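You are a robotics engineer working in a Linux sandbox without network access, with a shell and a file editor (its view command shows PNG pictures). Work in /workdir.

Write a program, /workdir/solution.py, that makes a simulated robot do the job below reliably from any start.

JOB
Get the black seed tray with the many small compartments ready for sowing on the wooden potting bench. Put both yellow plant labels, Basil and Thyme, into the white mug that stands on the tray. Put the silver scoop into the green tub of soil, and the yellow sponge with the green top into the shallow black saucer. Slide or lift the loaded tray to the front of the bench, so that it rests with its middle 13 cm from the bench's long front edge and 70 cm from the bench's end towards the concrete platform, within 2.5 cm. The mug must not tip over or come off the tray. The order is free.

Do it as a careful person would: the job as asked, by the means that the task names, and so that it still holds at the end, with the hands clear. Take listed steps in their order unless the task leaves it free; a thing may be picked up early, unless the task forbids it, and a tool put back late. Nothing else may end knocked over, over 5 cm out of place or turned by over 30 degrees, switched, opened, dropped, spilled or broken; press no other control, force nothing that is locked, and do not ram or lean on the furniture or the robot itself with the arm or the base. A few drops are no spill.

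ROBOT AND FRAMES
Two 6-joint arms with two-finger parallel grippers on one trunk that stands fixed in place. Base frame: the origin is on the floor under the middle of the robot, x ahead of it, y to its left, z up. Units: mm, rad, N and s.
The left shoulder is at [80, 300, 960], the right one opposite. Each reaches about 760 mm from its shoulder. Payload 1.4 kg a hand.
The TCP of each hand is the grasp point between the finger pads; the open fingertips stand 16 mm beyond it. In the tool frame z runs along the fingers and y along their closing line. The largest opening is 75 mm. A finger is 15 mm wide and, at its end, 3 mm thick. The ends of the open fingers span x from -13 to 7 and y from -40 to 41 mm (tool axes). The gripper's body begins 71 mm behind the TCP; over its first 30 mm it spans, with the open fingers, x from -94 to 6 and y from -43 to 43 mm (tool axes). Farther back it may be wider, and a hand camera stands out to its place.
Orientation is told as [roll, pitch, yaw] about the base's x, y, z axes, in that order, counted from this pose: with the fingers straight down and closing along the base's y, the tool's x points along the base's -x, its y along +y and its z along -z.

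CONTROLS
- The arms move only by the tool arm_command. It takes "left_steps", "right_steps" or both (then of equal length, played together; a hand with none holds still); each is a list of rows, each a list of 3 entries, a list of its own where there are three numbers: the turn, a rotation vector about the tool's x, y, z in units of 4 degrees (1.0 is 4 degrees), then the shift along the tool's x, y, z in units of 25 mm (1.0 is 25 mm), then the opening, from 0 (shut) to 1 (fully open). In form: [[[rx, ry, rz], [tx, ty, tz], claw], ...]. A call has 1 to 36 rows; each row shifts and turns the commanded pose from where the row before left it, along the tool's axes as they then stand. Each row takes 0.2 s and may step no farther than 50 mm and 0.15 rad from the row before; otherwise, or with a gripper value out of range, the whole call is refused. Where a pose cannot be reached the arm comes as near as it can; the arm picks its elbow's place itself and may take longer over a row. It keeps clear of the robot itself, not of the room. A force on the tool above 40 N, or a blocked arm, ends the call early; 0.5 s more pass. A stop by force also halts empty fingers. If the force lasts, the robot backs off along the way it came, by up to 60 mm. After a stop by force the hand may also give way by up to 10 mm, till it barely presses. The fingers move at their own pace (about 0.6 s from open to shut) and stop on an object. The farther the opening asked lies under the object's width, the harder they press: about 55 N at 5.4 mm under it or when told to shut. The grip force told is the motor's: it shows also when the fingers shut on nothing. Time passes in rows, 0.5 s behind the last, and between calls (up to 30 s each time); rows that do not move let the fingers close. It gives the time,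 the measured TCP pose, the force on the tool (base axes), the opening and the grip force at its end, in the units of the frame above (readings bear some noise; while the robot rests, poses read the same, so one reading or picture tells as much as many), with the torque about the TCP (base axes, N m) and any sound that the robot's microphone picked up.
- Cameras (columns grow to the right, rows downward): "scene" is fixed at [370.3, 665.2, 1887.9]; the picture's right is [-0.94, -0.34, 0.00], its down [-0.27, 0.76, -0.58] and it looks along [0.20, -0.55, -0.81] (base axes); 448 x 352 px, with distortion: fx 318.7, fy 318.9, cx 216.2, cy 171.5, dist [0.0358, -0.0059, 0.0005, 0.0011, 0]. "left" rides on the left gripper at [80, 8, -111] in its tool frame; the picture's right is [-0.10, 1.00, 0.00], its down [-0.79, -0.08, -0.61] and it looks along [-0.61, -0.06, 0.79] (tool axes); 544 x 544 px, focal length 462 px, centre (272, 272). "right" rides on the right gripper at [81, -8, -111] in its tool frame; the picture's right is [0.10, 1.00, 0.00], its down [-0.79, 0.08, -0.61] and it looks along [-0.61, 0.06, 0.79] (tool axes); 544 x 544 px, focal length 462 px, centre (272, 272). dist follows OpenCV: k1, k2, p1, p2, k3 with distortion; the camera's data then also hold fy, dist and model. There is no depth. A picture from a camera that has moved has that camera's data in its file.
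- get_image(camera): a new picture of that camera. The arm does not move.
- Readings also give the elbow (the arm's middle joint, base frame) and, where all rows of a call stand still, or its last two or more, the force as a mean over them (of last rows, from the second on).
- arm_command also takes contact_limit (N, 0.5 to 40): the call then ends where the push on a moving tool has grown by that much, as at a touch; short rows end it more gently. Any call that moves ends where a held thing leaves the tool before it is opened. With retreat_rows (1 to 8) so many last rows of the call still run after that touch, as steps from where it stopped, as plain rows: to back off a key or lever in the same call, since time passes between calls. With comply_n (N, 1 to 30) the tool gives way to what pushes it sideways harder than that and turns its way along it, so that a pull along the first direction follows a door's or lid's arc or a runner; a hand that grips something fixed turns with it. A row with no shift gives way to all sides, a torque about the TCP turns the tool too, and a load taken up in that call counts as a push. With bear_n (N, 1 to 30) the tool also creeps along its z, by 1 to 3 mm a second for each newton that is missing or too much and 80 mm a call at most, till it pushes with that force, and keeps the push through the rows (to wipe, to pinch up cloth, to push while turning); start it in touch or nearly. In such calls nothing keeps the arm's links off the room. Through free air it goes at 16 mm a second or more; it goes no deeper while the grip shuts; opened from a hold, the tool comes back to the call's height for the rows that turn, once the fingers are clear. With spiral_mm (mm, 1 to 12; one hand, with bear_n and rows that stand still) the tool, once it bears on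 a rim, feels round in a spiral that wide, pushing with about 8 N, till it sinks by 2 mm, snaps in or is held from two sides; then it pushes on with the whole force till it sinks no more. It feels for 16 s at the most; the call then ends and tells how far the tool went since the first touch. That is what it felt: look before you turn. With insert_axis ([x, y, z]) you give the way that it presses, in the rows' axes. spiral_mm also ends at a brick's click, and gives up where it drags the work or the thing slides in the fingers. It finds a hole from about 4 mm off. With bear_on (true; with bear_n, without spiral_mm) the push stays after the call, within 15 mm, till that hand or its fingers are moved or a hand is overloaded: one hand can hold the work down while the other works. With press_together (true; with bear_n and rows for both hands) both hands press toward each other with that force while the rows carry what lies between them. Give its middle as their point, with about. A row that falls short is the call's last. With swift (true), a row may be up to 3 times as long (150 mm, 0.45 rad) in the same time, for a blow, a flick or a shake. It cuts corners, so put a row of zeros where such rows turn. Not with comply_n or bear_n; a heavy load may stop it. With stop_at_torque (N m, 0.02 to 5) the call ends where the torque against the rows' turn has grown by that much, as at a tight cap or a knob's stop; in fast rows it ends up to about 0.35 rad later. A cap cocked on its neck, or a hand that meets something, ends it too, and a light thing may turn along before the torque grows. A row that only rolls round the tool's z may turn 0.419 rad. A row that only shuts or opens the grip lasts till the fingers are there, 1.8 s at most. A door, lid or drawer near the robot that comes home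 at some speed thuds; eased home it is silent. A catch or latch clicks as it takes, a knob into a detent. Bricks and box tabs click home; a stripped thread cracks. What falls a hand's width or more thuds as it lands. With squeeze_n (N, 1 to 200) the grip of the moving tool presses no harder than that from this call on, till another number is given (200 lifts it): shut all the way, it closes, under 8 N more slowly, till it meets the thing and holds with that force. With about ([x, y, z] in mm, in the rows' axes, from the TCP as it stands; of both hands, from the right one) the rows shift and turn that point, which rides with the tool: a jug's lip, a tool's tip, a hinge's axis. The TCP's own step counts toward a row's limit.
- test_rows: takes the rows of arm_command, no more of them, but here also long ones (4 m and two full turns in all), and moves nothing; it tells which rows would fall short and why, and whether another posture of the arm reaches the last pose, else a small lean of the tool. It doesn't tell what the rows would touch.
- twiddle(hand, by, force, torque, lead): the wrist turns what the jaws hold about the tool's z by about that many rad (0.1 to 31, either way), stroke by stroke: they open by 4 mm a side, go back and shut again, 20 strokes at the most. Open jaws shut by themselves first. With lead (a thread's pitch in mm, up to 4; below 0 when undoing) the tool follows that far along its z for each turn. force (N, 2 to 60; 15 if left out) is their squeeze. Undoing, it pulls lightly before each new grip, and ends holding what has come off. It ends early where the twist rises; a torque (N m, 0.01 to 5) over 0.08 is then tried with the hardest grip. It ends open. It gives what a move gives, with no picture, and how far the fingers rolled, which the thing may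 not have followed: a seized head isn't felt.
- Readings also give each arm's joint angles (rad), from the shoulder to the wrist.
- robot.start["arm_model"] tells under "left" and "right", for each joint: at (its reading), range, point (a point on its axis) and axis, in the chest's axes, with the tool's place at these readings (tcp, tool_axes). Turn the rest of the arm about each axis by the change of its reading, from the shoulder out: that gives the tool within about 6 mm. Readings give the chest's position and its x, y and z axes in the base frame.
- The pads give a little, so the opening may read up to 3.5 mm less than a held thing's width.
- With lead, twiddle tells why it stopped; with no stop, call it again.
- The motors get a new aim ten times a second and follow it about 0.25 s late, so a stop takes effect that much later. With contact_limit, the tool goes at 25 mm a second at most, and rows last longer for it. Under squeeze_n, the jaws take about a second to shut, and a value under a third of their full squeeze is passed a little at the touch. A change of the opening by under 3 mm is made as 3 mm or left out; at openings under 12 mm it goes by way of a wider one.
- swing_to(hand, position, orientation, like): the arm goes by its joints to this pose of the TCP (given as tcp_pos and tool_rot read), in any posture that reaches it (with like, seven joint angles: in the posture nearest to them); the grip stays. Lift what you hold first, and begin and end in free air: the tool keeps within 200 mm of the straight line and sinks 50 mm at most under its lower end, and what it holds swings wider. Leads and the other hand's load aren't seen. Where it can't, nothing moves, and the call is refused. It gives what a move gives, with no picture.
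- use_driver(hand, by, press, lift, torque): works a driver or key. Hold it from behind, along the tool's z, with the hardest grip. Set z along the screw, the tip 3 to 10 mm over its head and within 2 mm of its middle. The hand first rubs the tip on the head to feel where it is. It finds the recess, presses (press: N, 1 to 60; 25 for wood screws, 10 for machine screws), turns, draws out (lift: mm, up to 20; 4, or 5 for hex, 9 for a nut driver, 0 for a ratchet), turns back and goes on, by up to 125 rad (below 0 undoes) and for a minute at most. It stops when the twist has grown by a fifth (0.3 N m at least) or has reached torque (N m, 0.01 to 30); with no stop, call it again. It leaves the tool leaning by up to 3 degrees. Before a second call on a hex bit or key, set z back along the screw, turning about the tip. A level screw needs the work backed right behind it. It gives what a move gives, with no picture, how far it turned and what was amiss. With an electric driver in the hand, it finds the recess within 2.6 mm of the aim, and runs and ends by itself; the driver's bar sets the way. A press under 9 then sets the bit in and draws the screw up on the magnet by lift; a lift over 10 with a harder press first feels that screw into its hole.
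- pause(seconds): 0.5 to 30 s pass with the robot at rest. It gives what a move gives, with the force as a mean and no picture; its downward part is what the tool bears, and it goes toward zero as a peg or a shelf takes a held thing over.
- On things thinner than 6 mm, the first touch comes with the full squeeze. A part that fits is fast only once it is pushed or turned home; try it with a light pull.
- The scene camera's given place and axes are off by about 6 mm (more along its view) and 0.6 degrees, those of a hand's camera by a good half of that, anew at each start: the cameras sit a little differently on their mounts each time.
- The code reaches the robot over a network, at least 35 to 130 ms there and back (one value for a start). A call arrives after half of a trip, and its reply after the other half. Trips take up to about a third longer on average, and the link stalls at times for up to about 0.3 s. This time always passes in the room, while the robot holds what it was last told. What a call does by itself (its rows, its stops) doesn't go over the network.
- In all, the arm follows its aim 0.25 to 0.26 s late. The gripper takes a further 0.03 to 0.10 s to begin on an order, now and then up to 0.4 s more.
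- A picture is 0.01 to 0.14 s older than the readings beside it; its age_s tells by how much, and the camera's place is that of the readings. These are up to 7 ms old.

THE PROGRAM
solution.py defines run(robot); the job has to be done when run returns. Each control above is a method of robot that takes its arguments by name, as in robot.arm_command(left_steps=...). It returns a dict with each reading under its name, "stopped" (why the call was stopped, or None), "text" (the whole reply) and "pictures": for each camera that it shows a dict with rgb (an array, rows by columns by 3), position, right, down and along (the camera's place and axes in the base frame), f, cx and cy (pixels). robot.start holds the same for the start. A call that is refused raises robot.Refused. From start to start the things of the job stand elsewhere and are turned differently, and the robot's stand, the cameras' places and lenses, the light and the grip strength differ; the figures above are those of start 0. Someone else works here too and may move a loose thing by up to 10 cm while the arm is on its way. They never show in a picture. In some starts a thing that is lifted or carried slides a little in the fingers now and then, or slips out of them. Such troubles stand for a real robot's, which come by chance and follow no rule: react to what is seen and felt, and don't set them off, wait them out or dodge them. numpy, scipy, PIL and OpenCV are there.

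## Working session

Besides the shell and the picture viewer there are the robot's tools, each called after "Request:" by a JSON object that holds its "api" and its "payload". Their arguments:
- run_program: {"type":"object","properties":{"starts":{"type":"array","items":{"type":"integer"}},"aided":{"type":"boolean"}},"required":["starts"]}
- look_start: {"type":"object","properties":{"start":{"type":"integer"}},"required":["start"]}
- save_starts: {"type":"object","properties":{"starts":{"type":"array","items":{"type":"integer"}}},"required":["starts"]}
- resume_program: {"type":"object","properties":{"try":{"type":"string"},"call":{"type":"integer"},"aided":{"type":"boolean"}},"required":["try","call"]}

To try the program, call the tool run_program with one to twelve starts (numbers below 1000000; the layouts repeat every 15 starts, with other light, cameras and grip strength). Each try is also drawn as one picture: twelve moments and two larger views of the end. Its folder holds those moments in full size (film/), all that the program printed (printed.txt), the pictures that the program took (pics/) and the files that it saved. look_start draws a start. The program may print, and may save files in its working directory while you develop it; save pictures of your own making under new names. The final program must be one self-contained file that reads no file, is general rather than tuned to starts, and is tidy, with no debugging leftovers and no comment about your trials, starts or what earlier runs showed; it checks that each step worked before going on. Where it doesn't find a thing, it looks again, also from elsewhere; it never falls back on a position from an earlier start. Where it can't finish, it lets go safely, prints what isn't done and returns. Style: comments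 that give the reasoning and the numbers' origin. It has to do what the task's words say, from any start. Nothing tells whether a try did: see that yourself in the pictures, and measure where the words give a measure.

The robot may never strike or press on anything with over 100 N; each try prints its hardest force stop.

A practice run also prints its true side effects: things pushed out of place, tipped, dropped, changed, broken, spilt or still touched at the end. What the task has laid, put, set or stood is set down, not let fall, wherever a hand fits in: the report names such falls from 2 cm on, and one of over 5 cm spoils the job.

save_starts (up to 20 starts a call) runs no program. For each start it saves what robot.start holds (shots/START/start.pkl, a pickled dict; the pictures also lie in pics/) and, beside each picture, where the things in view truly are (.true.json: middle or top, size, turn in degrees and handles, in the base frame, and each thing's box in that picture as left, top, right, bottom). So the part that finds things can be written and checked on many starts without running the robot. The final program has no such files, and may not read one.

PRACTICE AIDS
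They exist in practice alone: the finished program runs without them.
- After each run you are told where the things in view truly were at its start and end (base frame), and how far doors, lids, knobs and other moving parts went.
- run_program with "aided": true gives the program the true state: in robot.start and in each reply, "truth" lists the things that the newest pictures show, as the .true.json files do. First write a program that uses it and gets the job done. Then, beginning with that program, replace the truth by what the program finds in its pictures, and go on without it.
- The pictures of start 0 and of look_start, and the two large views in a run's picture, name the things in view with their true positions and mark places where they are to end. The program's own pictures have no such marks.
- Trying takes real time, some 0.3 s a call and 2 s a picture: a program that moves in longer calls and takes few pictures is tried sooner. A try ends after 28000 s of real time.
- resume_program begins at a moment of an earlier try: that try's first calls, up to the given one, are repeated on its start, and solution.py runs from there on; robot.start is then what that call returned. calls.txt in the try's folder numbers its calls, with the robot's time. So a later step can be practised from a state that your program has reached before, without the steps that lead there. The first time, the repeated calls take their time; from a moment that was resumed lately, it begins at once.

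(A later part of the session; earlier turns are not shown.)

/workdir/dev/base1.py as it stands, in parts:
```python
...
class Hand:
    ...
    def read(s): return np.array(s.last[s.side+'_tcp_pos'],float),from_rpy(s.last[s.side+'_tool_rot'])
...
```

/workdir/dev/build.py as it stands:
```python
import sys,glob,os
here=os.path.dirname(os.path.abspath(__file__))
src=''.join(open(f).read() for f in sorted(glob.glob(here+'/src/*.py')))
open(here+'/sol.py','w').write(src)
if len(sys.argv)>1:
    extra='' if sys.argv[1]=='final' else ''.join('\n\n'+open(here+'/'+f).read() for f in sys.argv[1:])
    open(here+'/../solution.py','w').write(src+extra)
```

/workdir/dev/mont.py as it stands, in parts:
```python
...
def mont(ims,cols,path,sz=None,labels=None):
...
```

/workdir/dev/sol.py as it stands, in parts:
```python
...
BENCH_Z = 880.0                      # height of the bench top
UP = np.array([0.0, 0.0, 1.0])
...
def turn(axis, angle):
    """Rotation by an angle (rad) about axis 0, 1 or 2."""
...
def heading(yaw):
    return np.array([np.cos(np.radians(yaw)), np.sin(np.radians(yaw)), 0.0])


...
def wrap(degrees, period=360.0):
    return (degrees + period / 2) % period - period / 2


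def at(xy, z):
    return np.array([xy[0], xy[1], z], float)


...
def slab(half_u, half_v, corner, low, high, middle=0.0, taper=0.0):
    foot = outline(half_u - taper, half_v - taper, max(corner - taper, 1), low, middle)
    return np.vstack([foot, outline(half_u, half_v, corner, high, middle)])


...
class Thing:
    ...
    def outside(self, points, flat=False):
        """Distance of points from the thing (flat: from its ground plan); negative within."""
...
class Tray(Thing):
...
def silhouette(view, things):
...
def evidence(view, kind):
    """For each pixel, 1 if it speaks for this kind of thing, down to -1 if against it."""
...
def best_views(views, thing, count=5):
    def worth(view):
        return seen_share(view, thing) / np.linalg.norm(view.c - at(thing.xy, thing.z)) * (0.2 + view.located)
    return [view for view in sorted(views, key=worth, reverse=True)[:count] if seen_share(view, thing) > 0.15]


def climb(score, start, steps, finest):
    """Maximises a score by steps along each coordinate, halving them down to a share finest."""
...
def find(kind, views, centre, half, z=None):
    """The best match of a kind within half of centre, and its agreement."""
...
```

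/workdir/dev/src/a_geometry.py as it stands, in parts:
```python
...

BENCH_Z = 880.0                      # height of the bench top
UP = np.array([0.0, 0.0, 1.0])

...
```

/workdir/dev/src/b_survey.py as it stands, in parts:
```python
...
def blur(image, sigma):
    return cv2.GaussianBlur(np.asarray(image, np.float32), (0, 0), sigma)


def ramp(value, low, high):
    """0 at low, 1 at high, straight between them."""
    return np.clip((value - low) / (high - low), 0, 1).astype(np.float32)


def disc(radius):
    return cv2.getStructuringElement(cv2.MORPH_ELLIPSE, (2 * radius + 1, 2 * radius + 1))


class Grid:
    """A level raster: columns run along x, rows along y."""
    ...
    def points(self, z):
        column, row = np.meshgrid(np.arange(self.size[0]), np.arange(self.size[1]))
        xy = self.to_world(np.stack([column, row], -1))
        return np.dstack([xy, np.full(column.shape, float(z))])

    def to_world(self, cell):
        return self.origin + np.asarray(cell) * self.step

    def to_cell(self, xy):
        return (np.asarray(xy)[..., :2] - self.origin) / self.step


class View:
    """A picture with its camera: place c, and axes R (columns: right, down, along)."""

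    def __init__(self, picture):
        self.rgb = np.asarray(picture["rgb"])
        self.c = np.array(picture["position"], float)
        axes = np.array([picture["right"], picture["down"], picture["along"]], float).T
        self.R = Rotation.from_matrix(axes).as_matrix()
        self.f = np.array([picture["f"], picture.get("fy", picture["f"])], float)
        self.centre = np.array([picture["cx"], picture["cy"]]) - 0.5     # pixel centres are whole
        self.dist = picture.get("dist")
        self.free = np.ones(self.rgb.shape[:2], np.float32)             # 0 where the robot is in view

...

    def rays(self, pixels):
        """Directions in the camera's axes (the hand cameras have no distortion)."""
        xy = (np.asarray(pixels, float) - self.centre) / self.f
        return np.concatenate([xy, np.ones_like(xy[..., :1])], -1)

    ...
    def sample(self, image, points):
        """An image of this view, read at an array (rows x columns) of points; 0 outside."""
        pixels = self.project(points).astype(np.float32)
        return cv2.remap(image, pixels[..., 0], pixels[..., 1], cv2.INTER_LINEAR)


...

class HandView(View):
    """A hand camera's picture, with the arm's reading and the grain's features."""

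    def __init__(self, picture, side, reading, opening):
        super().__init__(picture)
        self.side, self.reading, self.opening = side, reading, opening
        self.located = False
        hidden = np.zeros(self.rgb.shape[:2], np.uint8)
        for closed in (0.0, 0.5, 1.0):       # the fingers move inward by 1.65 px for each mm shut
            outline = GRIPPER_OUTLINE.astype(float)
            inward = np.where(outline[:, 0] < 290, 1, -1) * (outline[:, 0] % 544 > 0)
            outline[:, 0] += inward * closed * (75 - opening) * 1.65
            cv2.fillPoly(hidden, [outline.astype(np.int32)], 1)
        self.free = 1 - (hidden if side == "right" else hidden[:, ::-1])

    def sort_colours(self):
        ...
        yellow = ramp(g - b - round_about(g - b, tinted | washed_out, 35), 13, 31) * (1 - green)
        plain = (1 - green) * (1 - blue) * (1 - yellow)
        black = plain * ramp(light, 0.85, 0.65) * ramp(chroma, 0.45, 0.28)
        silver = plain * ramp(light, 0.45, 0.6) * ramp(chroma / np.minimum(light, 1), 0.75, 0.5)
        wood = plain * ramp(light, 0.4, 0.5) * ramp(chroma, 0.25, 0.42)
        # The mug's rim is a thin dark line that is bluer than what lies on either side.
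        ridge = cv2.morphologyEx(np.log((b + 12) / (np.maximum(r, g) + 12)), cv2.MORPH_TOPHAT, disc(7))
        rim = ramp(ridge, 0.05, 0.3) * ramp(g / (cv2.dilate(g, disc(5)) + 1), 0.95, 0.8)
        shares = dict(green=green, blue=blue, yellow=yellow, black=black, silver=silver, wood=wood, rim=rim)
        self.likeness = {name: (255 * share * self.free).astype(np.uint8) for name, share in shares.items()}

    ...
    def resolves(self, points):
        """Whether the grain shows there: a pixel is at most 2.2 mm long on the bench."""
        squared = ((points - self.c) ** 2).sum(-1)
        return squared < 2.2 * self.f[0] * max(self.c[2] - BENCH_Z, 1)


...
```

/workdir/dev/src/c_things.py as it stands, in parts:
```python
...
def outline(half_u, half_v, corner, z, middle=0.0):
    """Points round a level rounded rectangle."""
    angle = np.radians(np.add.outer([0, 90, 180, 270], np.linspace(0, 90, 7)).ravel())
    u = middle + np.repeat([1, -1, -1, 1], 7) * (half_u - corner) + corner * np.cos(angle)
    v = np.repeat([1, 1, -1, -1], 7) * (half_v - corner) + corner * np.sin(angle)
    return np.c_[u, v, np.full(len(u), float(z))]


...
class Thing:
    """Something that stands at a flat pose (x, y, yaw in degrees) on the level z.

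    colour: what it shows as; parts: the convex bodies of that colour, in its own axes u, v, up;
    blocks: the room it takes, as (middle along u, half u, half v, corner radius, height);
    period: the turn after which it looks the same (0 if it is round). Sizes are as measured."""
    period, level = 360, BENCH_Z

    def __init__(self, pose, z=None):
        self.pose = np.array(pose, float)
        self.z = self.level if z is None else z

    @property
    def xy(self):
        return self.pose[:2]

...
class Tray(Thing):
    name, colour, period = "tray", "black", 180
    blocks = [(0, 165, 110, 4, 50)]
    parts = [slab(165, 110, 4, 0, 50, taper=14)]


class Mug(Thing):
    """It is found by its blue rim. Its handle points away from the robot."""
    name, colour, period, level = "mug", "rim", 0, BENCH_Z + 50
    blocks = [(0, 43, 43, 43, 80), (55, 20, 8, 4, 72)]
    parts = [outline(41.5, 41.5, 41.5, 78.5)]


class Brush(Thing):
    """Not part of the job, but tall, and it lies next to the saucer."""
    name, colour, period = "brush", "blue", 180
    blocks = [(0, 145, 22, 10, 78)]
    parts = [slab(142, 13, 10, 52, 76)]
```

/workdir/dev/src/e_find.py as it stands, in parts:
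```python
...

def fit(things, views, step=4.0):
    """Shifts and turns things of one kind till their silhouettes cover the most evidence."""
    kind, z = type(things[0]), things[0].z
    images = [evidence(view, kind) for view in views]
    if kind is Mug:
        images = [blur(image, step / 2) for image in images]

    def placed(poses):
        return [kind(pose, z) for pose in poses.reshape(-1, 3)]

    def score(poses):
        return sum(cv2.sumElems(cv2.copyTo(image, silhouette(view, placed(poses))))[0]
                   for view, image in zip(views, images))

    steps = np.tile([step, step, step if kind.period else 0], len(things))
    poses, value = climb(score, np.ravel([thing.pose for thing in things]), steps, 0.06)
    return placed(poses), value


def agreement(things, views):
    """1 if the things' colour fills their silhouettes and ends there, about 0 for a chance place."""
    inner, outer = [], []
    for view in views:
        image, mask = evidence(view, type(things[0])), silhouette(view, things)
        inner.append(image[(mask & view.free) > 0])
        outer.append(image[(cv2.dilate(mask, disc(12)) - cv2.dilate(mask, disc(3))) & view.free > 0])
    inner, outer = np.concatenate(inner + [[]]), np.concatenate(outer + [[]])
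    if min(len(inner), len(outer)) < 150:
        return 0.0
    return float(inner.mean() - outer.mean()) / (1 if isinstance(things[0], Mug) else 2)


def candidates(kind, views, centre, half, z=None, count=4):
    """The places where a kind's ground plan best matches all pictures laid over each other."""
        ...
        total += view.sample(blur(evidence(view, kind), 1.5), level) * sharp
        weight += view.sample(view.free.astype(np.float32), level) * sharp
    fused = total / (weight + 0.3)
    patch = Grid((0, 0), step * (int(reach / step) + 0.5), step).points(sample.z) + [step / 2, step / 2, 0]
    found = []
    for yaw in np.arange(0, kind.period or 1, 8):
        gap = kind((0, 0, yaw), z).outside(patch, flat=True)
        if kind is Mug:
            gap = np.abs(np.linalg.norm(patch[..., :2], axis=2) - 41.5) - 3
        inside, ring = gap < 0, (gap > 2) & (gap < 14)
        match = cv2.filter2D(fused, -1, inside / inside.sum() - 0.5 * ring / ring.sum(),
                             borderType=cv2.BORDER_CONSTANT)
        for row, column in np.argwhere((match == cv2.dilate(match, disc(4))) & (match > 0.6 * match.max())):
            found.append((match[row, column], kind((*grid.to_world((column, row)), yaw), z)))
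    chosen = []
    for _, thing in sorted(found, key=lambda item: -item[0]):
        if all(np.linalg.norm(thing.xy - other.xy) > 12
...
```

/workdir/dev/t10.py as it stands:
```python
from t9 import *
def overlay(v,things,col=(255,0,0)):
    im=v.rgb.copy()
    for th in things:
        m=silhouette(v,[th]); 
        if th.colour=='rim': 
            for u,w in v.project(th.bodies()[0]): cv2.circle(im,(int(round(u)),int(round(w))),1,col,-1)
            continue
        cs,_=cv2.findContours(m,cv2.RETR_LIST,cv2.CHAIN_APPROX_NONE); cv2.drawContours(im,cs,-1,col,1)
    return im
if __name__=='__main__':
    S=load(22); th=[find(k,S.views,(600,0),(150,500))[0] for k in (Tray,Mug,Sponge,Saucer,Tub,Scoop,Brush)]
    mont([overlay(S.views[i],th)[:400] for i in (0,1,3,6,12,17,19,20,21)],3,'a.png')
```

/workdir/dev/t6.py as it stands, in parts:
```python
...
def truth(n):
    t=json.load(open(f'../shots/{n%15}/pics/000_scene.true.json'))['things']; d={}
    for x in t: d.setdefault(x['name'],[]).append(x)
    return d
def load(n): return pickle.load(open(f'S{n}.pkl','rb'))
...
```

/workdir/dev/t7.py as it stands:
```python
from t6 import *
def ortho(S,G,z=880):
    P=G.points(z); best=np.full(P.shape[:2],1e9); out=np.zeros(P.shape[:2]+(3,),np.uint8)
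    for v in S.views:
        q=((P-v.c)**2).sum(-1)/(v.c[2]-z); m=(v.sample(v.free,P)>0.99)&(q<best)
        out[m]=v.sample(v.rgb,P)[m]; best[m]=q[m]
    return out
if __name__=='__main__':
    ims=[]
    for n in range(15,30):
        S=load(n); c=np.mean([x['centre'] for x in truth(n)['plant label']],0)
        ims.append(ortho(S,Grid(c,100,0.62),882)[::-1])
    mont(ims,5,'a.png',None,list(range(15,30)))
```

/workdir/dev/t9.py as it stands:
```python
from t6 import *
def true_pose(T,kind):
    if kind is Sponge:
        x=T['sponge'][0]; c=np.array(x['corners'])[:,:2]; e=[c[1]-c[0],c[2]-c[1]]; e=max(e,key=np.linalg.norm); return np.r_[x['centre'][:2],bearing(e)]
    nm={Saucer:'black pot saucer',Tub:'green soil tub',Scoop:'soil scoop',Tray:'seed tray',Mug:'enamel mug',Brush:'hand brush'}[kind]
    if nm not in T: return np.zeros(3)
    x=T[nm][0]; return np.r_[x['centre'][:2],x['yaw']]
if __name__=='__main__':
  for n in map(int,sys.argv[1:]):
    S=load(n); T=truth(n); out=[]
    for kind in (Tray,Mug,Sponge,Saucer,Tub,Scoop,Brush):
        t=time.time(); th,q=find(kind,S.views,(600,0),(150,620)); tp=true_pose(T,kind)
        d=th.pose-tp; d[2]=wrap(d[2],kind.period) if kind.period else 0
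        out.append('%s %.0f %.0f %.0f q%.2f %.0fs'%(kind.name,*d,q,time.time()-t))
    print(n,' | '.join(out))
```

View /workdir/dev/a.png

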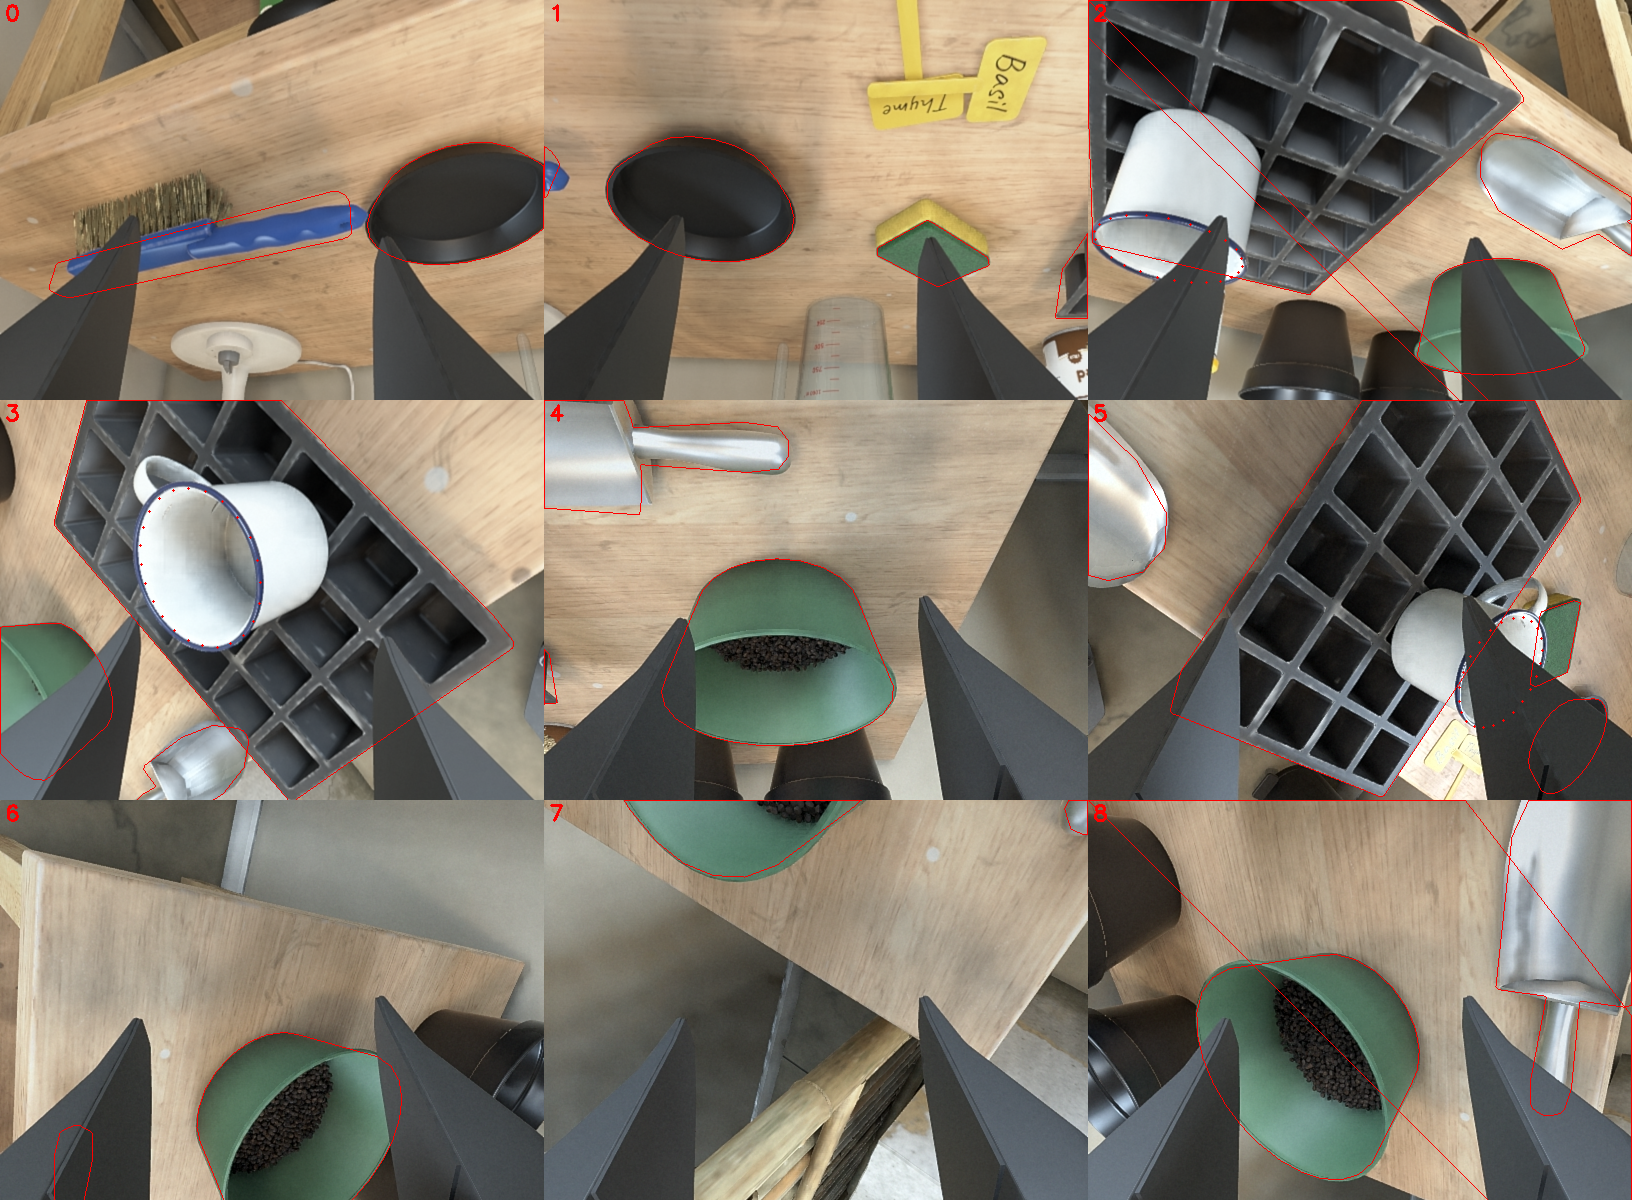

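```bash
cd /workdir/dev && python3 - <<'E'
s=open('src/b_survey.py').read()
old=s[s.index("class View:"):s.index("    def rays(self, pixels)")]
new='''class Camera:
    """A pinhole at c, with axes R (columns: right, down, along)."""

    def __init__(self, c, R, f, centre):
        self.c, self.R, self.f, self.centre = c, R, f, centre

    def project(self, points):
        """Pixels of points; those beside or behind the camera land far outside the picture."""
        local = (np.asarray(points, float) - self.c) @ self.R
        depth = np.maximum(local[..., 2:], np.abs(local[..., :2]).max(-1, keepdims=True) / 4 + 1e-3)
        return local[..., :2] / depth * self.f + self.centre

'''
s=s.replace(old,new)
s=s.replace('''"""Directions in the camera's axes (the hand cameras have no distortion)."""''','''"""Directions in the camera's axes."""''')
s=s.replace("class HandView(View):","class View(Camera):")
s=s.replace('''        super().__init__(picture)
''','''        axes = np.array([picture["right"], picture["down"], picture["along"]], float).T
        super().__init__(np.array(picture["position"], float), axes, picture["f"],
                         np.array([picture["cx"], picture["cy"]]) - 0.5)      # pixel centres are whole
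        self.rgb = np.asarray(picture["rgb"])
''')
s=s.replace("self.f[0]","self.f").replace("b.f[0]","b.f")
open('src/b_survey.py','w').write(s)
s=open('src/d_hand.py').read().replace('HandView','View'); open('src/d_hand.py','w').write(s)
s=open('t6.py').read().replace('HandView','View'); open('t6.py','w').write(s)
E
python3 build.py; python3 t6.py >/dev/null; cat > t11.py <<'E'
from t10 import *
for n in (15,16,18,21,22,24,28):
    S=load(n); m=find(Mug,S.views,(600,0),(150,300))[0]; vs=best_views(S.views,m,8); ims=[blur(evidence(v,Mug),1.2) for v in vs]
    a=np.linspace(0,2*np.pi,120)
    def sc(x): 
        P=np.c_[x[0]+x[2]*np.cos(a),x[1]+x[2]*np.sin(a),0*a+x[3]][None]
        return sum(v.sample(im,P).sum() for v,im in zip(vs,ims))
    x,_=climb(sc,[*m.xy,41.5,1008.5],[1,1,1,1],0.05)
    tr=find(Tray,S.views,(600,0),(150,300))[0]; vs=best_views(S.views,tr,8); ims=[evidence(v,Tray) for v in vs]
    def sc2(x):
        t=Tray(x[:3]); t.parts=[slab(x[3],x[4],4,0,x[5],taper=x[6])]
        return sum(im[silhouette(v,[t])>0].sum() for v,im in zip(vs,ims))
    y,_=climb(sc2,[*tr.pose,165,110,50,14],[2]*7,0.1)
    sc_=find(Scoop,S.views,(520,400),(100,200))[0]
    print(n,len(vs),x-[*m.xy,0,0],y-[*tr.pose,0,0,0,0],(at(x,0)-at(y,0))@turn(2,np.radians(y[2]-6)))
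E
python3 t11.py
```

```text
15 8 [  -0.5   -1.8   43.2 1008.5] [ -4.   -4.5  -1.8 163.2 110.2  48.5  20.8] [-18.6 -44.6   0. ]
16 8 [  -0.5   -1.5   43.3 1008.6] [ -3.   -1.8  -1.  163.2 109.   49.   18. ] [-18.7 -44.2   0. ]
18 8 [   1.1   -1.8   43.  1008.4] [ -4.   -3.8  -1.  163.  108.2  47.   21.8] [-19.5 -44.4   0. ]
21 8 [   1.9    1.9   43.1 1007.9] [ -4.   -0.5   0.  163.  109.2  48.5  17.8] [-18.  -44.7   0. ]
22 8 [   1.7    1.5   43.4 1008.4] [ -0.5  -0.2   0.2 164.5 109.8  48.8  17.5] [-18.8 -44.9   0. ]
24 8 [   0.7   -0.4   43.1 1008.6] [ -3.5  -0.2  -1.  162.  107.2  48.   16.5] [-19.5 -46.2   0. ]
28 8 [   2.2    0.2   43.  1008.2] [ -3.5   0.2   0.5 163.  108.8  48.8  18.2] [-18.7 -44.9   0. ]
```

```bash
cd /workdir/dev && cat > t11.py <<'E'
from t10 import *
ims=[]
for n,i in ((22,17),(15,17),(23,17),(27,6)):
    S=load(n); tr=find(Tray,S.views,(600,0),(150,300))[0]; v=S.views[i]
    G=Grid((0,0),(180,125),0.5); P=tr.to_world(G.points(49.5))
    im=v.sample(v.rgb,P); im=(255*(im/255.)**0.6).astype(np.uint8)
    for u in range(-150,151,50): cv2.line(im,(int(G.to_cell([u,0])[0]),0),(int(G.to_cell([u,0])[0]),8),(255,0,0),1)
    for u in range(-100,101,50): cv2.line(im,(0,int(G.to_cell([0,u])[1])),(8,int(G.to_cell([0,u])[1])),(255,0,0),1)
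    ims.append(im)
mont(ims,2,'a.png')
E
python3 t11.py
```

```text
(no output)
```

View /workdir/dev/a.png

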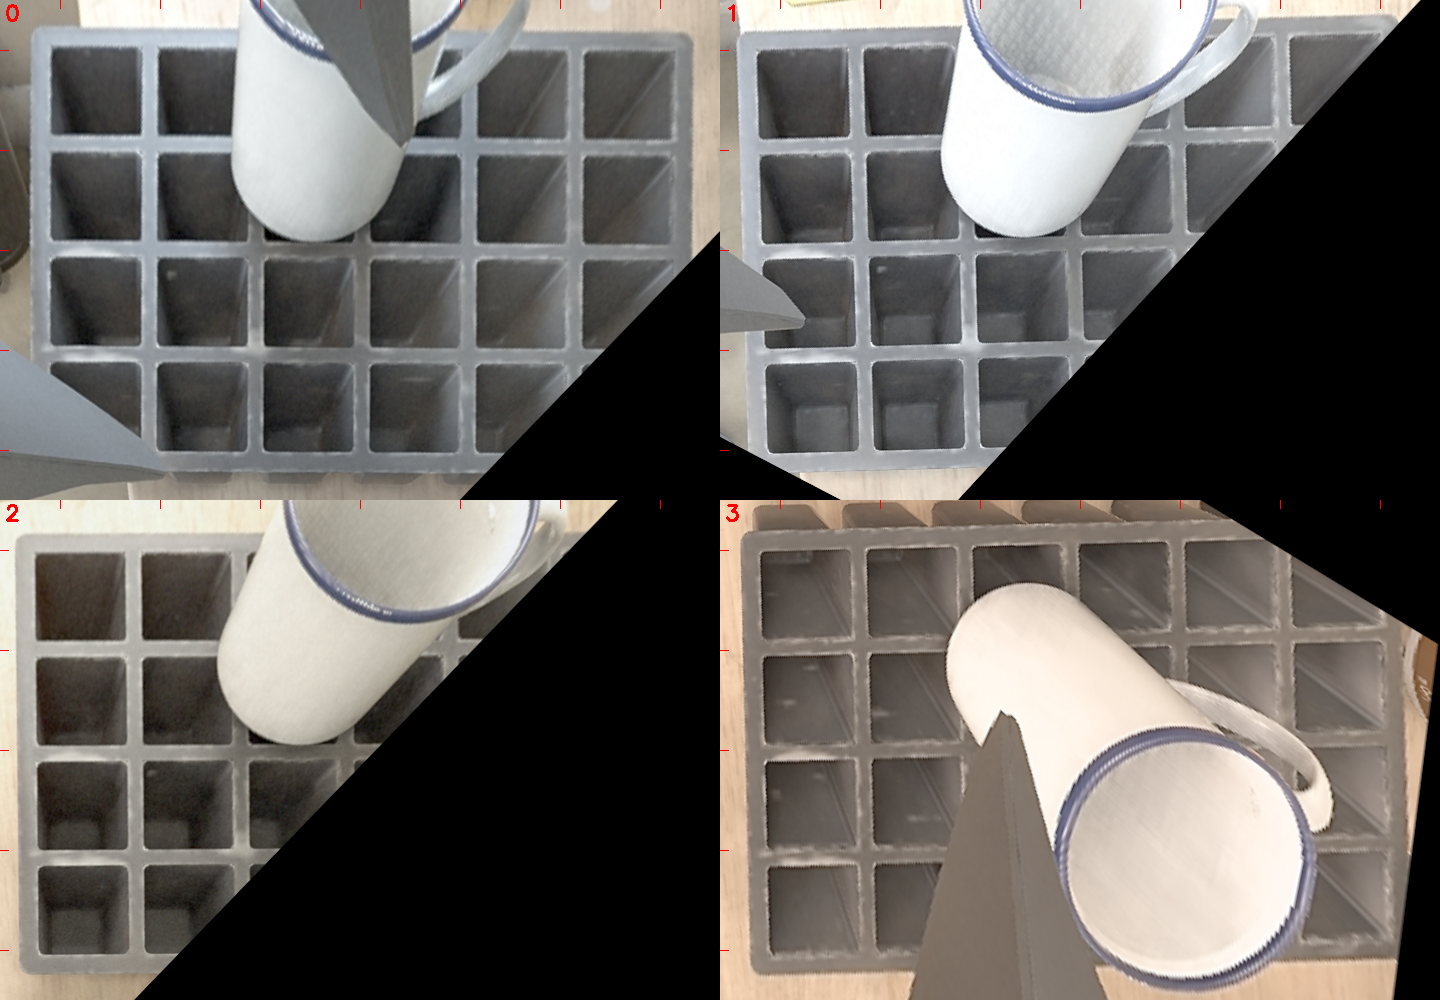

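```bash
cd /workdir/dev && cat > t11.py <<'E'
from t7 import *
ims=[]
for n in (16,23,27,22):
    S=load(n); G=Grid((560,130),(220,620),2); P=G.points(880)
    tot=np.zeros(P.shape[:2]+(2,)); w=np.zeros(P.shape[:2])
    for v in S.views:
        g=blur(np.log(v.sample(blur(v.rgb,0.8),P)+12),0.8); fr=cv2.erode((v.sample(v.free,P)>0)&v.resolves(P)&True if False else ((v.sample(v.free,P)>0)&v.resolves(P)).astype(np.uint8),disc(3))
        gy,gx=np.gradient(g,axis=(0,1))
        for k,d in enumerate((gx,gy)):
            d=cv2.blur(d,(1,15) if k==0 else (15,1)); tot[...,k]+=np.sqrt(np.minimum(np.linalg.norm(d,axis=2),0.15))*fr
        w+=fr
    m=tot/(w[...,None]+0.5)
    ims+=[ortho(S,G)[::-1],(255*ramp(np.dstack([m[...,0],m[...,1],m[...,1]]),0.08,0.33)).astype(np.uint8)[::-1]]
mont(ims,8,'a.png')
E
python3 t11.py
```

```text
(no output)
```

View /workdir/dev/a.png

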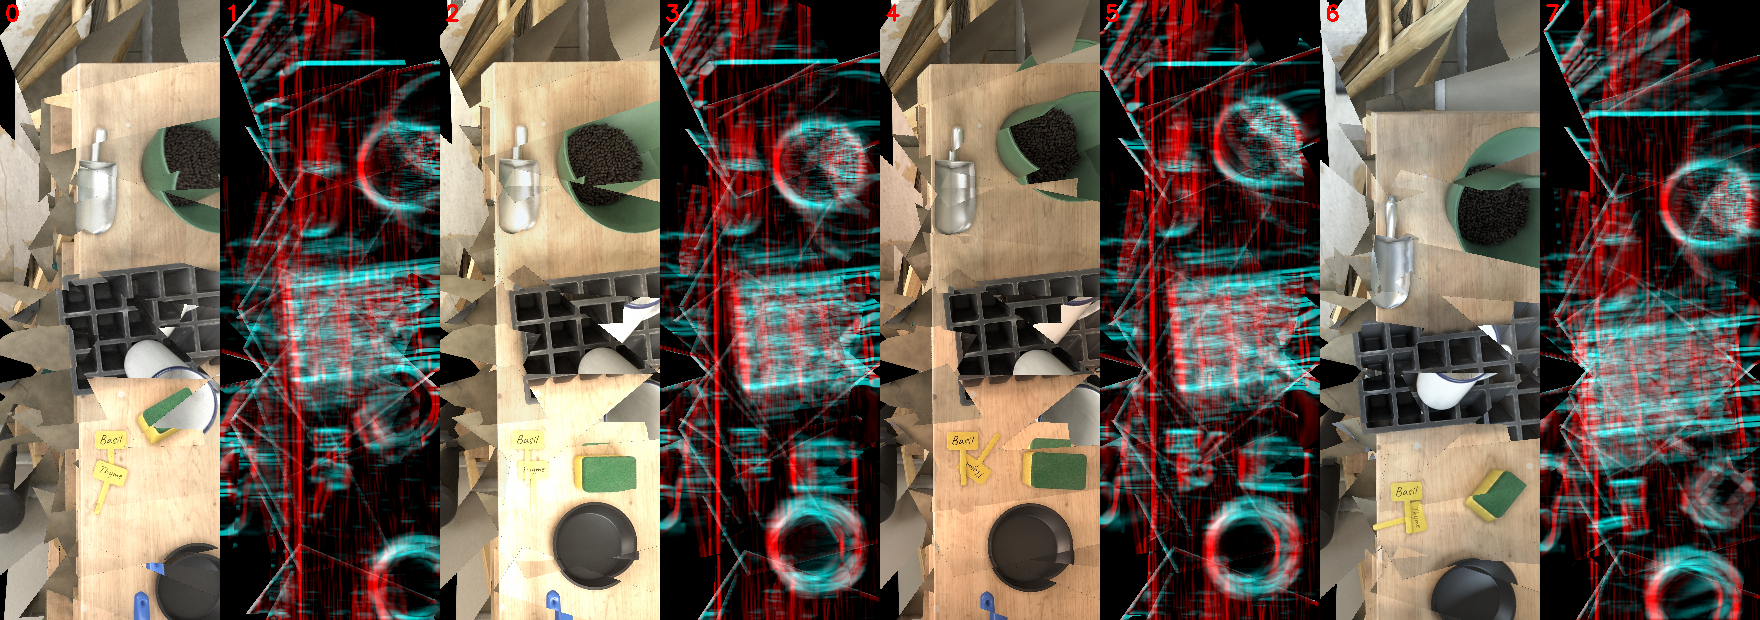

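```bash
cd /workdir/dev && python3 - <<'E'
s=open('src/b_survey.py').read()
s=s.replace('''        shares = dict(green=green, blue=blue, yellow=yellow, black=black, silver=silver, wood=wood, rim=rim)
''','''        # The tray's ribs are lighter than the cells between them.
        ribs = ramp(cv2.morphologyEx(np.log(g + 12), cv2.MORPH_TOPHAT, disc(12)), 0.05, 0.4)
        shares = dict(green=green, blue=blue, yellow=yellow, black=black, silver=silver, wood=wood,
                      rim=rim, ribs=ribs * ramp(light, 1.0, 0.8))
''')
open('src/b_survey.py','w').write(s)
s=open('src/c_things.py').read()
s=s.replace('''    period, level = 360, BENCH_Z
''','''    period, level, lines = 360, BENCH_Z, None
''')
s=s.replace('''    period: the turn after''','''    lines: a kind of line on it, and points along such lines, where these place it more finely;
    period: the turn after''')
s=s.replace('''    parts = [slab(165, 110, 4, 0, 50, taper=14)]
''','''    parts = [slab(164, 109, 4, 0, 49, taper=18)]
    ribs_u, ribs_v = np.arange(-3, 4) * 53.2, np.arange(-2, 3) * 52.5
    lines = "ribs", np.array([(u, v, 49.5) for u in ribs_u[1:-1] for v in np.arange(-105, 106, 3)]
                             + [(u, v, 49.5) for v in ribs_v[1:-1] for u in np.arange(-160, 161, 3)])
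''')
s=s.replace('''    parts = [outline(41.5, 41.5, 41.5, 78.5)]
''','''    parts = [np.array([at(43.2 * heading(angle), 78.5) for angle in range(0, 360, 4)])]
    lines = "rim", parts[0]
''')
s=s.replace("parts = [slab(142, 13, 10, 52, 76)]","parts = [slab(142, 11, 10, 50, 76)]")
open('src/c_things.py','w').write(s)

s=open('src/e_find.py').read()
old=s[s.index("def fit(things"):s.index("def agreement")]
new='''def fit(things, views, step=4.0):
    """Shifts and turns things of one kind till they cover the most evidence; gives that too."""
    kind, z = type(things[0]), things[0].z
    poses, value = np.ravel([thing.pose for thing in things]), 0.0
    steps = np.tile([step, step, step if kind.period else 0], len(things))

    def placed(poses):
        return [kind(pose, z) for pose in poses.reshape(-1, 3)]

    def covered(poses):
        return sum(cv2.sumElems(cv2.copyTo(image, silhouette(view, placed(poses))))[0]
                   for view, image in zip(views, images))

    def on_lines(poses):
        points = kind(poses, z).to_world(kind.lines[1])[None]
        return sum(view.sample(image, points).sum() for view, image in zip(views, images))

    if kind is not Mug:
        images = [evidence(view, kind) for view in views]
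        poses, value = climb(covered, poses, steps, 0.06)
    for sigma in (8, 4, 2) if kind.lines else ():
        images = [blur(view.likeness[kind.lines[0]], sigma) for view in views]
        poses, value = climb(on_lines, poses, steps * sigma / 8, 0.1)
    return placed(poses), value


'''
s=s.replace(old,new)
s=s.replace("- 41.5) - 3","- 43) - 3")
s+='''

def find_labels(views, centre, half, count):
    """One label, or two that may lie across each other, and their agreement."""
    guesses = candidates(Label, views, centre, half, count=3 if count == 1 else 30)
    if not guesses:
        return [], 0.0
    groups = []
    for first in guesses[:4]:
        some = best_views(views, first, 4)
        images = [evidence(view, Label) for view in some]
        masks = {id(guess): [silhouette(view, [guess]) for view in some] for guess in guesses}

        def added(other):
            return sum(image[theirs > mine].sum() for image, theirs, mine
                       in zip(images, masks[id(other)], masks[id(first)]))

        partners = sorted((other for other in guesses if other is not first), key=added, reverse=True)
        groups += [[first]] if count == 1 else [[first, other] for other in partners[:2]]
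    some = list({id(view): view for group in groups[:1] for label in group
                 for view in best_views(views, label, 3)}.values())
    labels = max((fit(group, some, 2.0) for group in groups), key=lambda result: result[1], default=[[]])[0]
    return labels, min((agreement(labels, best_views(views, label, 3)) for label in labels), default=0.0)


def find_corner(views, T=35):
    """The bench's front corner at the robot's left, as a flat pose whose yaw points to the back.

    Along an edge the light board meets the dark below it: at the board's top, or, where a camera
    looks at that side of it, at its underside."""
    grid = Grid((600, 100), (250, 750), 2.0)
    points, steps = grid.points(BENCH_Z), []
    for axis, inward in ((0, 1), (1, -1)):
        total, seen = 0, 1.0
        for view in views:
            level = points - T * UP * (inward * (points[..., axis:axis + 1] - view.c[axis]) > 0)
            free = cv2.erode(view.sample(view.free, level) * view.resolves(level), disc(3))
            light = blur(np.log(view.sample(blur(view.rgb[..., 0], 0.8), level) + 12), 1)
            total = total + np.clip(inward * np.gradient(light, axis=1 - axis), -0.08, 0.08) * free
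            seen = seen + free
        steps.append((total / seen).astype(np.float32))

    def line_scores(image, points):
        cells = grid.to_cell(points).astype(np.float32)
        return cv2.remap(image, cells[..., 0], cells[..., 1], cv2.INTER_LINEAR).sum(1)

    best = -np.inf, None
    depths, widths = np.arange(370.0, 600), np.arange(430.0, 820)
    for yaw in np.arange(-12, 12.1, 0.25):
        back, left = heading(yaw), heading(yaw + 90)
        front = line_scores(steps[0], depths[:, None, None] * back + np.arange(-600, 600, 4)[:, None] * left)
        along = depths[front.argmax()] + np.arange(0, 300, 4)
        end = line_scores(steps[1], widths[:, None, None] * left + along[:, None] * back)
        if front.max() + end.max() > best[0]:
            corner = depths[front.argmax()] * back + widths[end.argmax()] * left
            best = front.max() + end.max(), at(corner, yaw), front.max()/300, end.max()/75
    return best
'''
open('src/e_find.py','w').write(s)
E
python3 build.py; python3 t6.py >/dev/null; cat > t11.py <<'E'
from t10 import *
for n in map(int,sys.argv[1:]):
    S=load(n); T=truth(n)
    ks=(Sponge,Saucer,Tub,Tray); A=np.array([find(k,S.views,(640,0),(110,520))[0].pose for k in ks]); B=np.array([true_pose(T,k) for k in ks])
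    a,b=A[:,:2]-A[:,:2].mean(0),B[:,:2]-B[:,:2].mean(0); th=np.arctan2((a[:,0]*b[:,1]-a[:,1]*b[:,0]).sum(),(a*b).sum()); Rm=turn(2,th)[:2,:2]
    to=lambda p:np.r_[Rm@(p[:2]-A[:,:2].mean(0))+B[:,:2].mean(0),p[2]+np.degrees(th)]
    res=np.array([to(p)-q for p,q in zip(A,B)])
    top=T['potting bench top'][0]['top']; c=np.array([top[0]-310,top[1]+750,0])
    t=time.time(); cs=[find_corner(S.views,t_) for t_ in (25,35,45)]
    L,q=find_labels(S.views,(560,-180),(130,200),2)
    tl=[np.r_[x['centre'][:2],x['yaw']+90] for x in T['plant label']]
    e=[min((np.r_[(to(l.pose)-p)[:2],wrap((to(l.pose)-p)[2])] for p in tl),key=np.linalg.norm) for l in L]
    print(n,'res %.1f'%np.abs(res[:,:2]).max(),'tray',res[3],'corner',to(cs[1][1])-c,[round(float(x[0]),1) for x in cs],'%.3f %.3f'%cs[1][2:],'labels',*e,'%.2f'%q,'%.0fs'%(time.time()-t))
E
python3 t11.py 15 16 17 18 19 20 21 22 > o1.txt & python3 t11.py 23 24 25 26 27 28 29 > o2.txt; wait; cat o1.txt o2.txt
```

```text
15 res 2.5 tray [-1.6 -0.4  0.1] corner [-5.  -0.3  0.2] [8.2, 11.5, 13.6] 0.027 0.046 labels [ 1.5 -1.4  0.1] [ 1.5 -1.4  0.8] 0.98 8s
16 res 1.3 tray [-1.3  0.3  0.4] corner [-6.3 -2.1  0.1] [9.1, 13.0, 16.2] 0.033 0.042 labels [ 2.3 -0.   0.6] [ 1.4 -0.3 -0.1] 0.97 7s
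17 res 2.0 tray [ -2.   -0.3 180.7] corner [-5.9 -4.7  0.4] [12.2, 15.4, 17.6] 0.040 0.044 labels [ 2.6 -1.1  0.2] [ 3.2 -1.8  1.8] 0.83 7s
18 res 1.5 tray [-1.5 -0.1  0.5] corner [-5.3 -5.5  0.3] [8.4, 11.3, 13.6] 0.026 0.046 labels [1.6 0.2 0.2] [2.  0.2 0.7] 0.97 8s
19 res 2.0 tray [-1.3 -0.9  0.2] corner [-5.  -0.8  0.2] [8.6, 11.9, 13.6] 0.029 0.042 labels [ 2.5 -2.   0.7] [ 0.9 -1.4 -0. ] 0.95 7s
20 res 1.3 tray [-1.3  0.3  0.3] corner [-12.9  -4.7   0.8] [9.7, 11.6, 13.3] 0.026 0.051 labels [ 1.3 -0.8  0. ] [ 1.3 -0.5  0.2] 0.96 7s
21 res 0.9 tray [-0.9 -0.3  0.3] corner [-2.9 -0.2  0.1] [8.7, 11.7, 13.5] 0.028 0.046 labels [ 2.3 -1.9  0.8] [ 1.8 -1.5 -0.5] 0.93 7s
22 res 1.6 tray [-1.2 -0.9  0.6] corner [-5.4 -0.2  0.3] [8.9, 11.9, 13.4] 0.027 0.051 labels [ 1.6 -1.1 -0.2] [ 3.2 -2.   1.1] 0.85 7s
23 res 1.8 tray [-1.7 -1.1  0.7] corner [-5.  -2.6  0.4] [12.4, 15.5, 17.7] 0.041 0.044 labels [ 2.4 -1.5  1.7] [ 1.9 -1.1  0.3] 0.75 8s
24 res 1.6 tray [-1.6  0.3  0.1] corner [-3.8 -2.1  0.1] [9.7, 13.3, 17.0] 0.031 0.052 labels [ 1.3 -0.6  0.6] [ 3.6 -0.4  2.3] 0.94 7s
25 res 1.9 tray [-1.9 -0.3  0.7] corner [-4.  -1.   0.2] [11.3, 15.4, 17.6] 0.043 0.034 labels [ 1.7 -1.   0.4] [ 1.7 -0.9  1.2] 0.93 7s
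26 res 1.3 tray [-1.2 -0.9  0.3] corner [-6.  -1.2  0.3] [8.9, 12.7, 14.3] 0.032 0.042 labels [ 1.2 -1.4  0.1] [ 3.1 -1.8  2.4] 0.97 7sTraceback (most recent call last):
  File "/workdir/dev/t11.py", line 8, in <module>
    top=T['potting bench top'][0]['top']; c=np.array([top[0]-310,top[1]+750,0])
        ~^^^^^^^^^^^^^^^^^^^^^
KeyError: 'potting bench top'
```

```bash
cd /workdir/dev && sed -i "s/top=T\['potting bench top'\]\[0\]\['top'\]/top=T.get('potting bench top',[dict(top=[760,-130 if n!=28 and n!=29 else -80 if n==28 else -180])])[0]['top']/; s/(25,35,45)/(45,50,55,60)/" t11.py && (python3 t11.py 15 16 20 21 > o1.txt & python3 t11.py 23 27 28 29 > o2.txt; wait; cat o1.txt o2.txt)
```

```text
15 res 2.5 tray [-1.6 -0.4  0.1] corner [-1.  -0.3  0.2] [13.6, 13.6, 12.9, 12.2] 0.034 0.047 labels [ 1.5 -1.4  0.1] [ 1.5 -1.4  0.8] 0.98 10s
16 res 1.3 tray [-1.3  0.3  0.4] corner [ 0.7 -2.1  0.1] [16.2, 15.8, 14.0, 11.2] 0.042 0.042 labels [ 2.3 -0.   0.6] [ 1.4 -0.3 -0.1] 0.97 8s
20 res 1.3 tray [-1.3  0.3  0.3] corner [-2.5 -2.6  0.3] [13.3, 13.2, 12.8, 12.0] 0.031 0.052 labels [ 1.3 -0.8  0. ] [ 1.3 -0.5  0.2] 0.96 8s
21 res 0.9 tray [-0.9 -0.3  0.3] corner [-2.2 -2.2  0.3] [13.5, 13.5, 12.6, 11.1] 0.033 0.047 labels [ 2.3 -1.9  0.8] [ 1.8 -1.5 -0.5] 0.93 8s
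23 res 1.8 tray [-1.7 -1.1  0.7] corner [-3.  -2.6  0.4] [17.7, 17.8, 17.3, 16.4] 0.048 0.044 labels [ 2.4 -1.5  1.7] [ 1.9 -1.1  0.3] 0.75 10s
27 res 2.0 tray [-2.  -0.4  0.4] corner [-1.  -3.1  0.2] [18.0, 17.9, 17.2, 15.9] 0.051 0.035 labels [ 1.5 -0.6  0.1] [ 2.3 -1.8  0.9] 0.95 8s
28 res 1.2 tray [-1.2 -0.1  0.5] corner [-2.3 -2.3  0.4] [14.4, 14.6, 14.2, 13.4] 0.038 0.042 labels [ 1.5 -0.5  0.2] [ 1.9 -0.6  0.4] 0.97 8s
29 res 2.7 tray [-2.3 -1.3  0.4] corner [-0.1 -0.7  0.2] [14.7, 14.6, 14.1, 12.8] 0.038 0.041 labels [ 1.9 -1.6  0.3] [ 2.1 -1.9  0.9] 0.96 8s
```

```bash
cd /workdir/dev && python3 - <<'E'
s=open('src/e_find.py').read()
s=s.replace("def find_corner(views, T=35):","def find_corner(views):").replace("points - T * UP","points - BOARD * UP")
s=s.replace("at(corner, yaw), front.max()/300, end.max()/75\n    return best","at(corner, yaw), min(front.max() / 300, end.max() / 75)\n    return best[1:]")
s+='''

def edge_shown(label, other, views):
    """How plainly a label's edge shows where it crosses the other: only the upper one's does."""
    points = Grid(label.xy, 60, 0.5).points(label.z + 3)
    gap = label.outside(points, flat=True)
    edge = points[(np.abs(gap) < 0.25) & (other.outside(points, flat=True) < -2)]
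    if len(edge) < 10:
        return 0.0
    normal = np.stack([label.outside(edge + step, flat=True) - label.outside(edge - step, flat=True)
                       for step in np.eye(3) / 2], -1)
    across = edge[:, None] + normal[:, None] * np.arange(-2.5, 2.6, 0.5)[:, None]
    contrasts = []
    for view in views:
        seen = view.sample(view.free, across).min(1) > 0
        if seen.mean() > 0.5:
            profile = view.sample(blur(view.rgb, 0.5).sum(2), across[seen])
            profile = cv2.blur(profile, (1, 7))
            contrasts.append(np.percentile(profile[:, :5].max(1) - profile[:, 3:].min(1), 35))
    return float(np.mean(contrasts)) if contrasts else 0.0
'''
open('src/e_find.py','w').write(s)
s=open('src/a_geometry.py').read()
s=s.replace("BENCH_Z = 880.0                      # height of the bench top\n","BENCH_Z, BOARD = 880.0, 48.0         # height and thickness of the bench top, as measured\n")
open('src/a_geometry.py','w').write(s)
E
python3 build.py; cat > t11.py <<'E'
from t10 import *
for n in map(int,sys.argv[1:]):
    S=load(n); T=truth(n); t=time.time()
    L,q=find_labels(S.views,(560,-180),(130,200),2); t=time.time()-t
    L.sort(key=lambda l:np.linalg.norm(l.xy-T['plant label'][0]['centre'][:2]))
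    vs=best_views(S.views,L[0],3)
    print(n,'%.1fs'%t,[x['centre'][2] for x in T['plant label']],[(round(edge_shown(L[0],L[1],[v])),round(edge_shown(L[1],L[0],[v]))) for v in vs])
E
python3 t11.py 15 16 17 18 19 20 21 22 > o1.txt & python3 t11.py 23 24 25 26 27 28 29 > o2.txt; wait; cat o1.txt o2.txt
```

```text
15 1.7s [883.0, 881.0] [(61, 1), (47, 1), (0, 2)]
16 1.4s [881.0, 882.0] [(4, 48), (11, 54), (3, 24)]
17 1.8s [883.0, 881.0] [(89, 1), (21, 3), (56, 4)]
18 1.7s [882.0, 881.0] [(54, 1), (74, 8), (0, 0)]
19 1.4s [881.0, 883.0] [(2, 92), (1, 51), (3, 79)]
20 1.3s [883.0, 881.0] [(81, 7), (37, 9), (71, 12)]
21 1.6s [883.0, 881.0] [(115, 26), (52, 25), (88, 26)]
22 1.5s [883.0, 881.0] [(68, 1), (30, 3), (22, 4)]
23 2.1s [883.0, 881.0] [(100, 1), (21, 5), (56, 1)]
24 1.4s [883.0, 881.0] [(62, 4), (43, 5), (48, 5)]
25 1.7s [883.0, 881.0] [(66, 1), (37, 3), (68, 3)]
26 1.2s [884.0, 881.0] [(45, 1), (34, 4), (13, 3)]
27 1.6s [883.0, 881.0] [(57, 2), (78, 2), (56, 2)]
28 1.3s [883.0, 881.0] [(67, 4), (60, 5), (32, 2)]
29 1.4s [882.0, 881.0] [(46, 2), (0, 11), (16, 9)]
```

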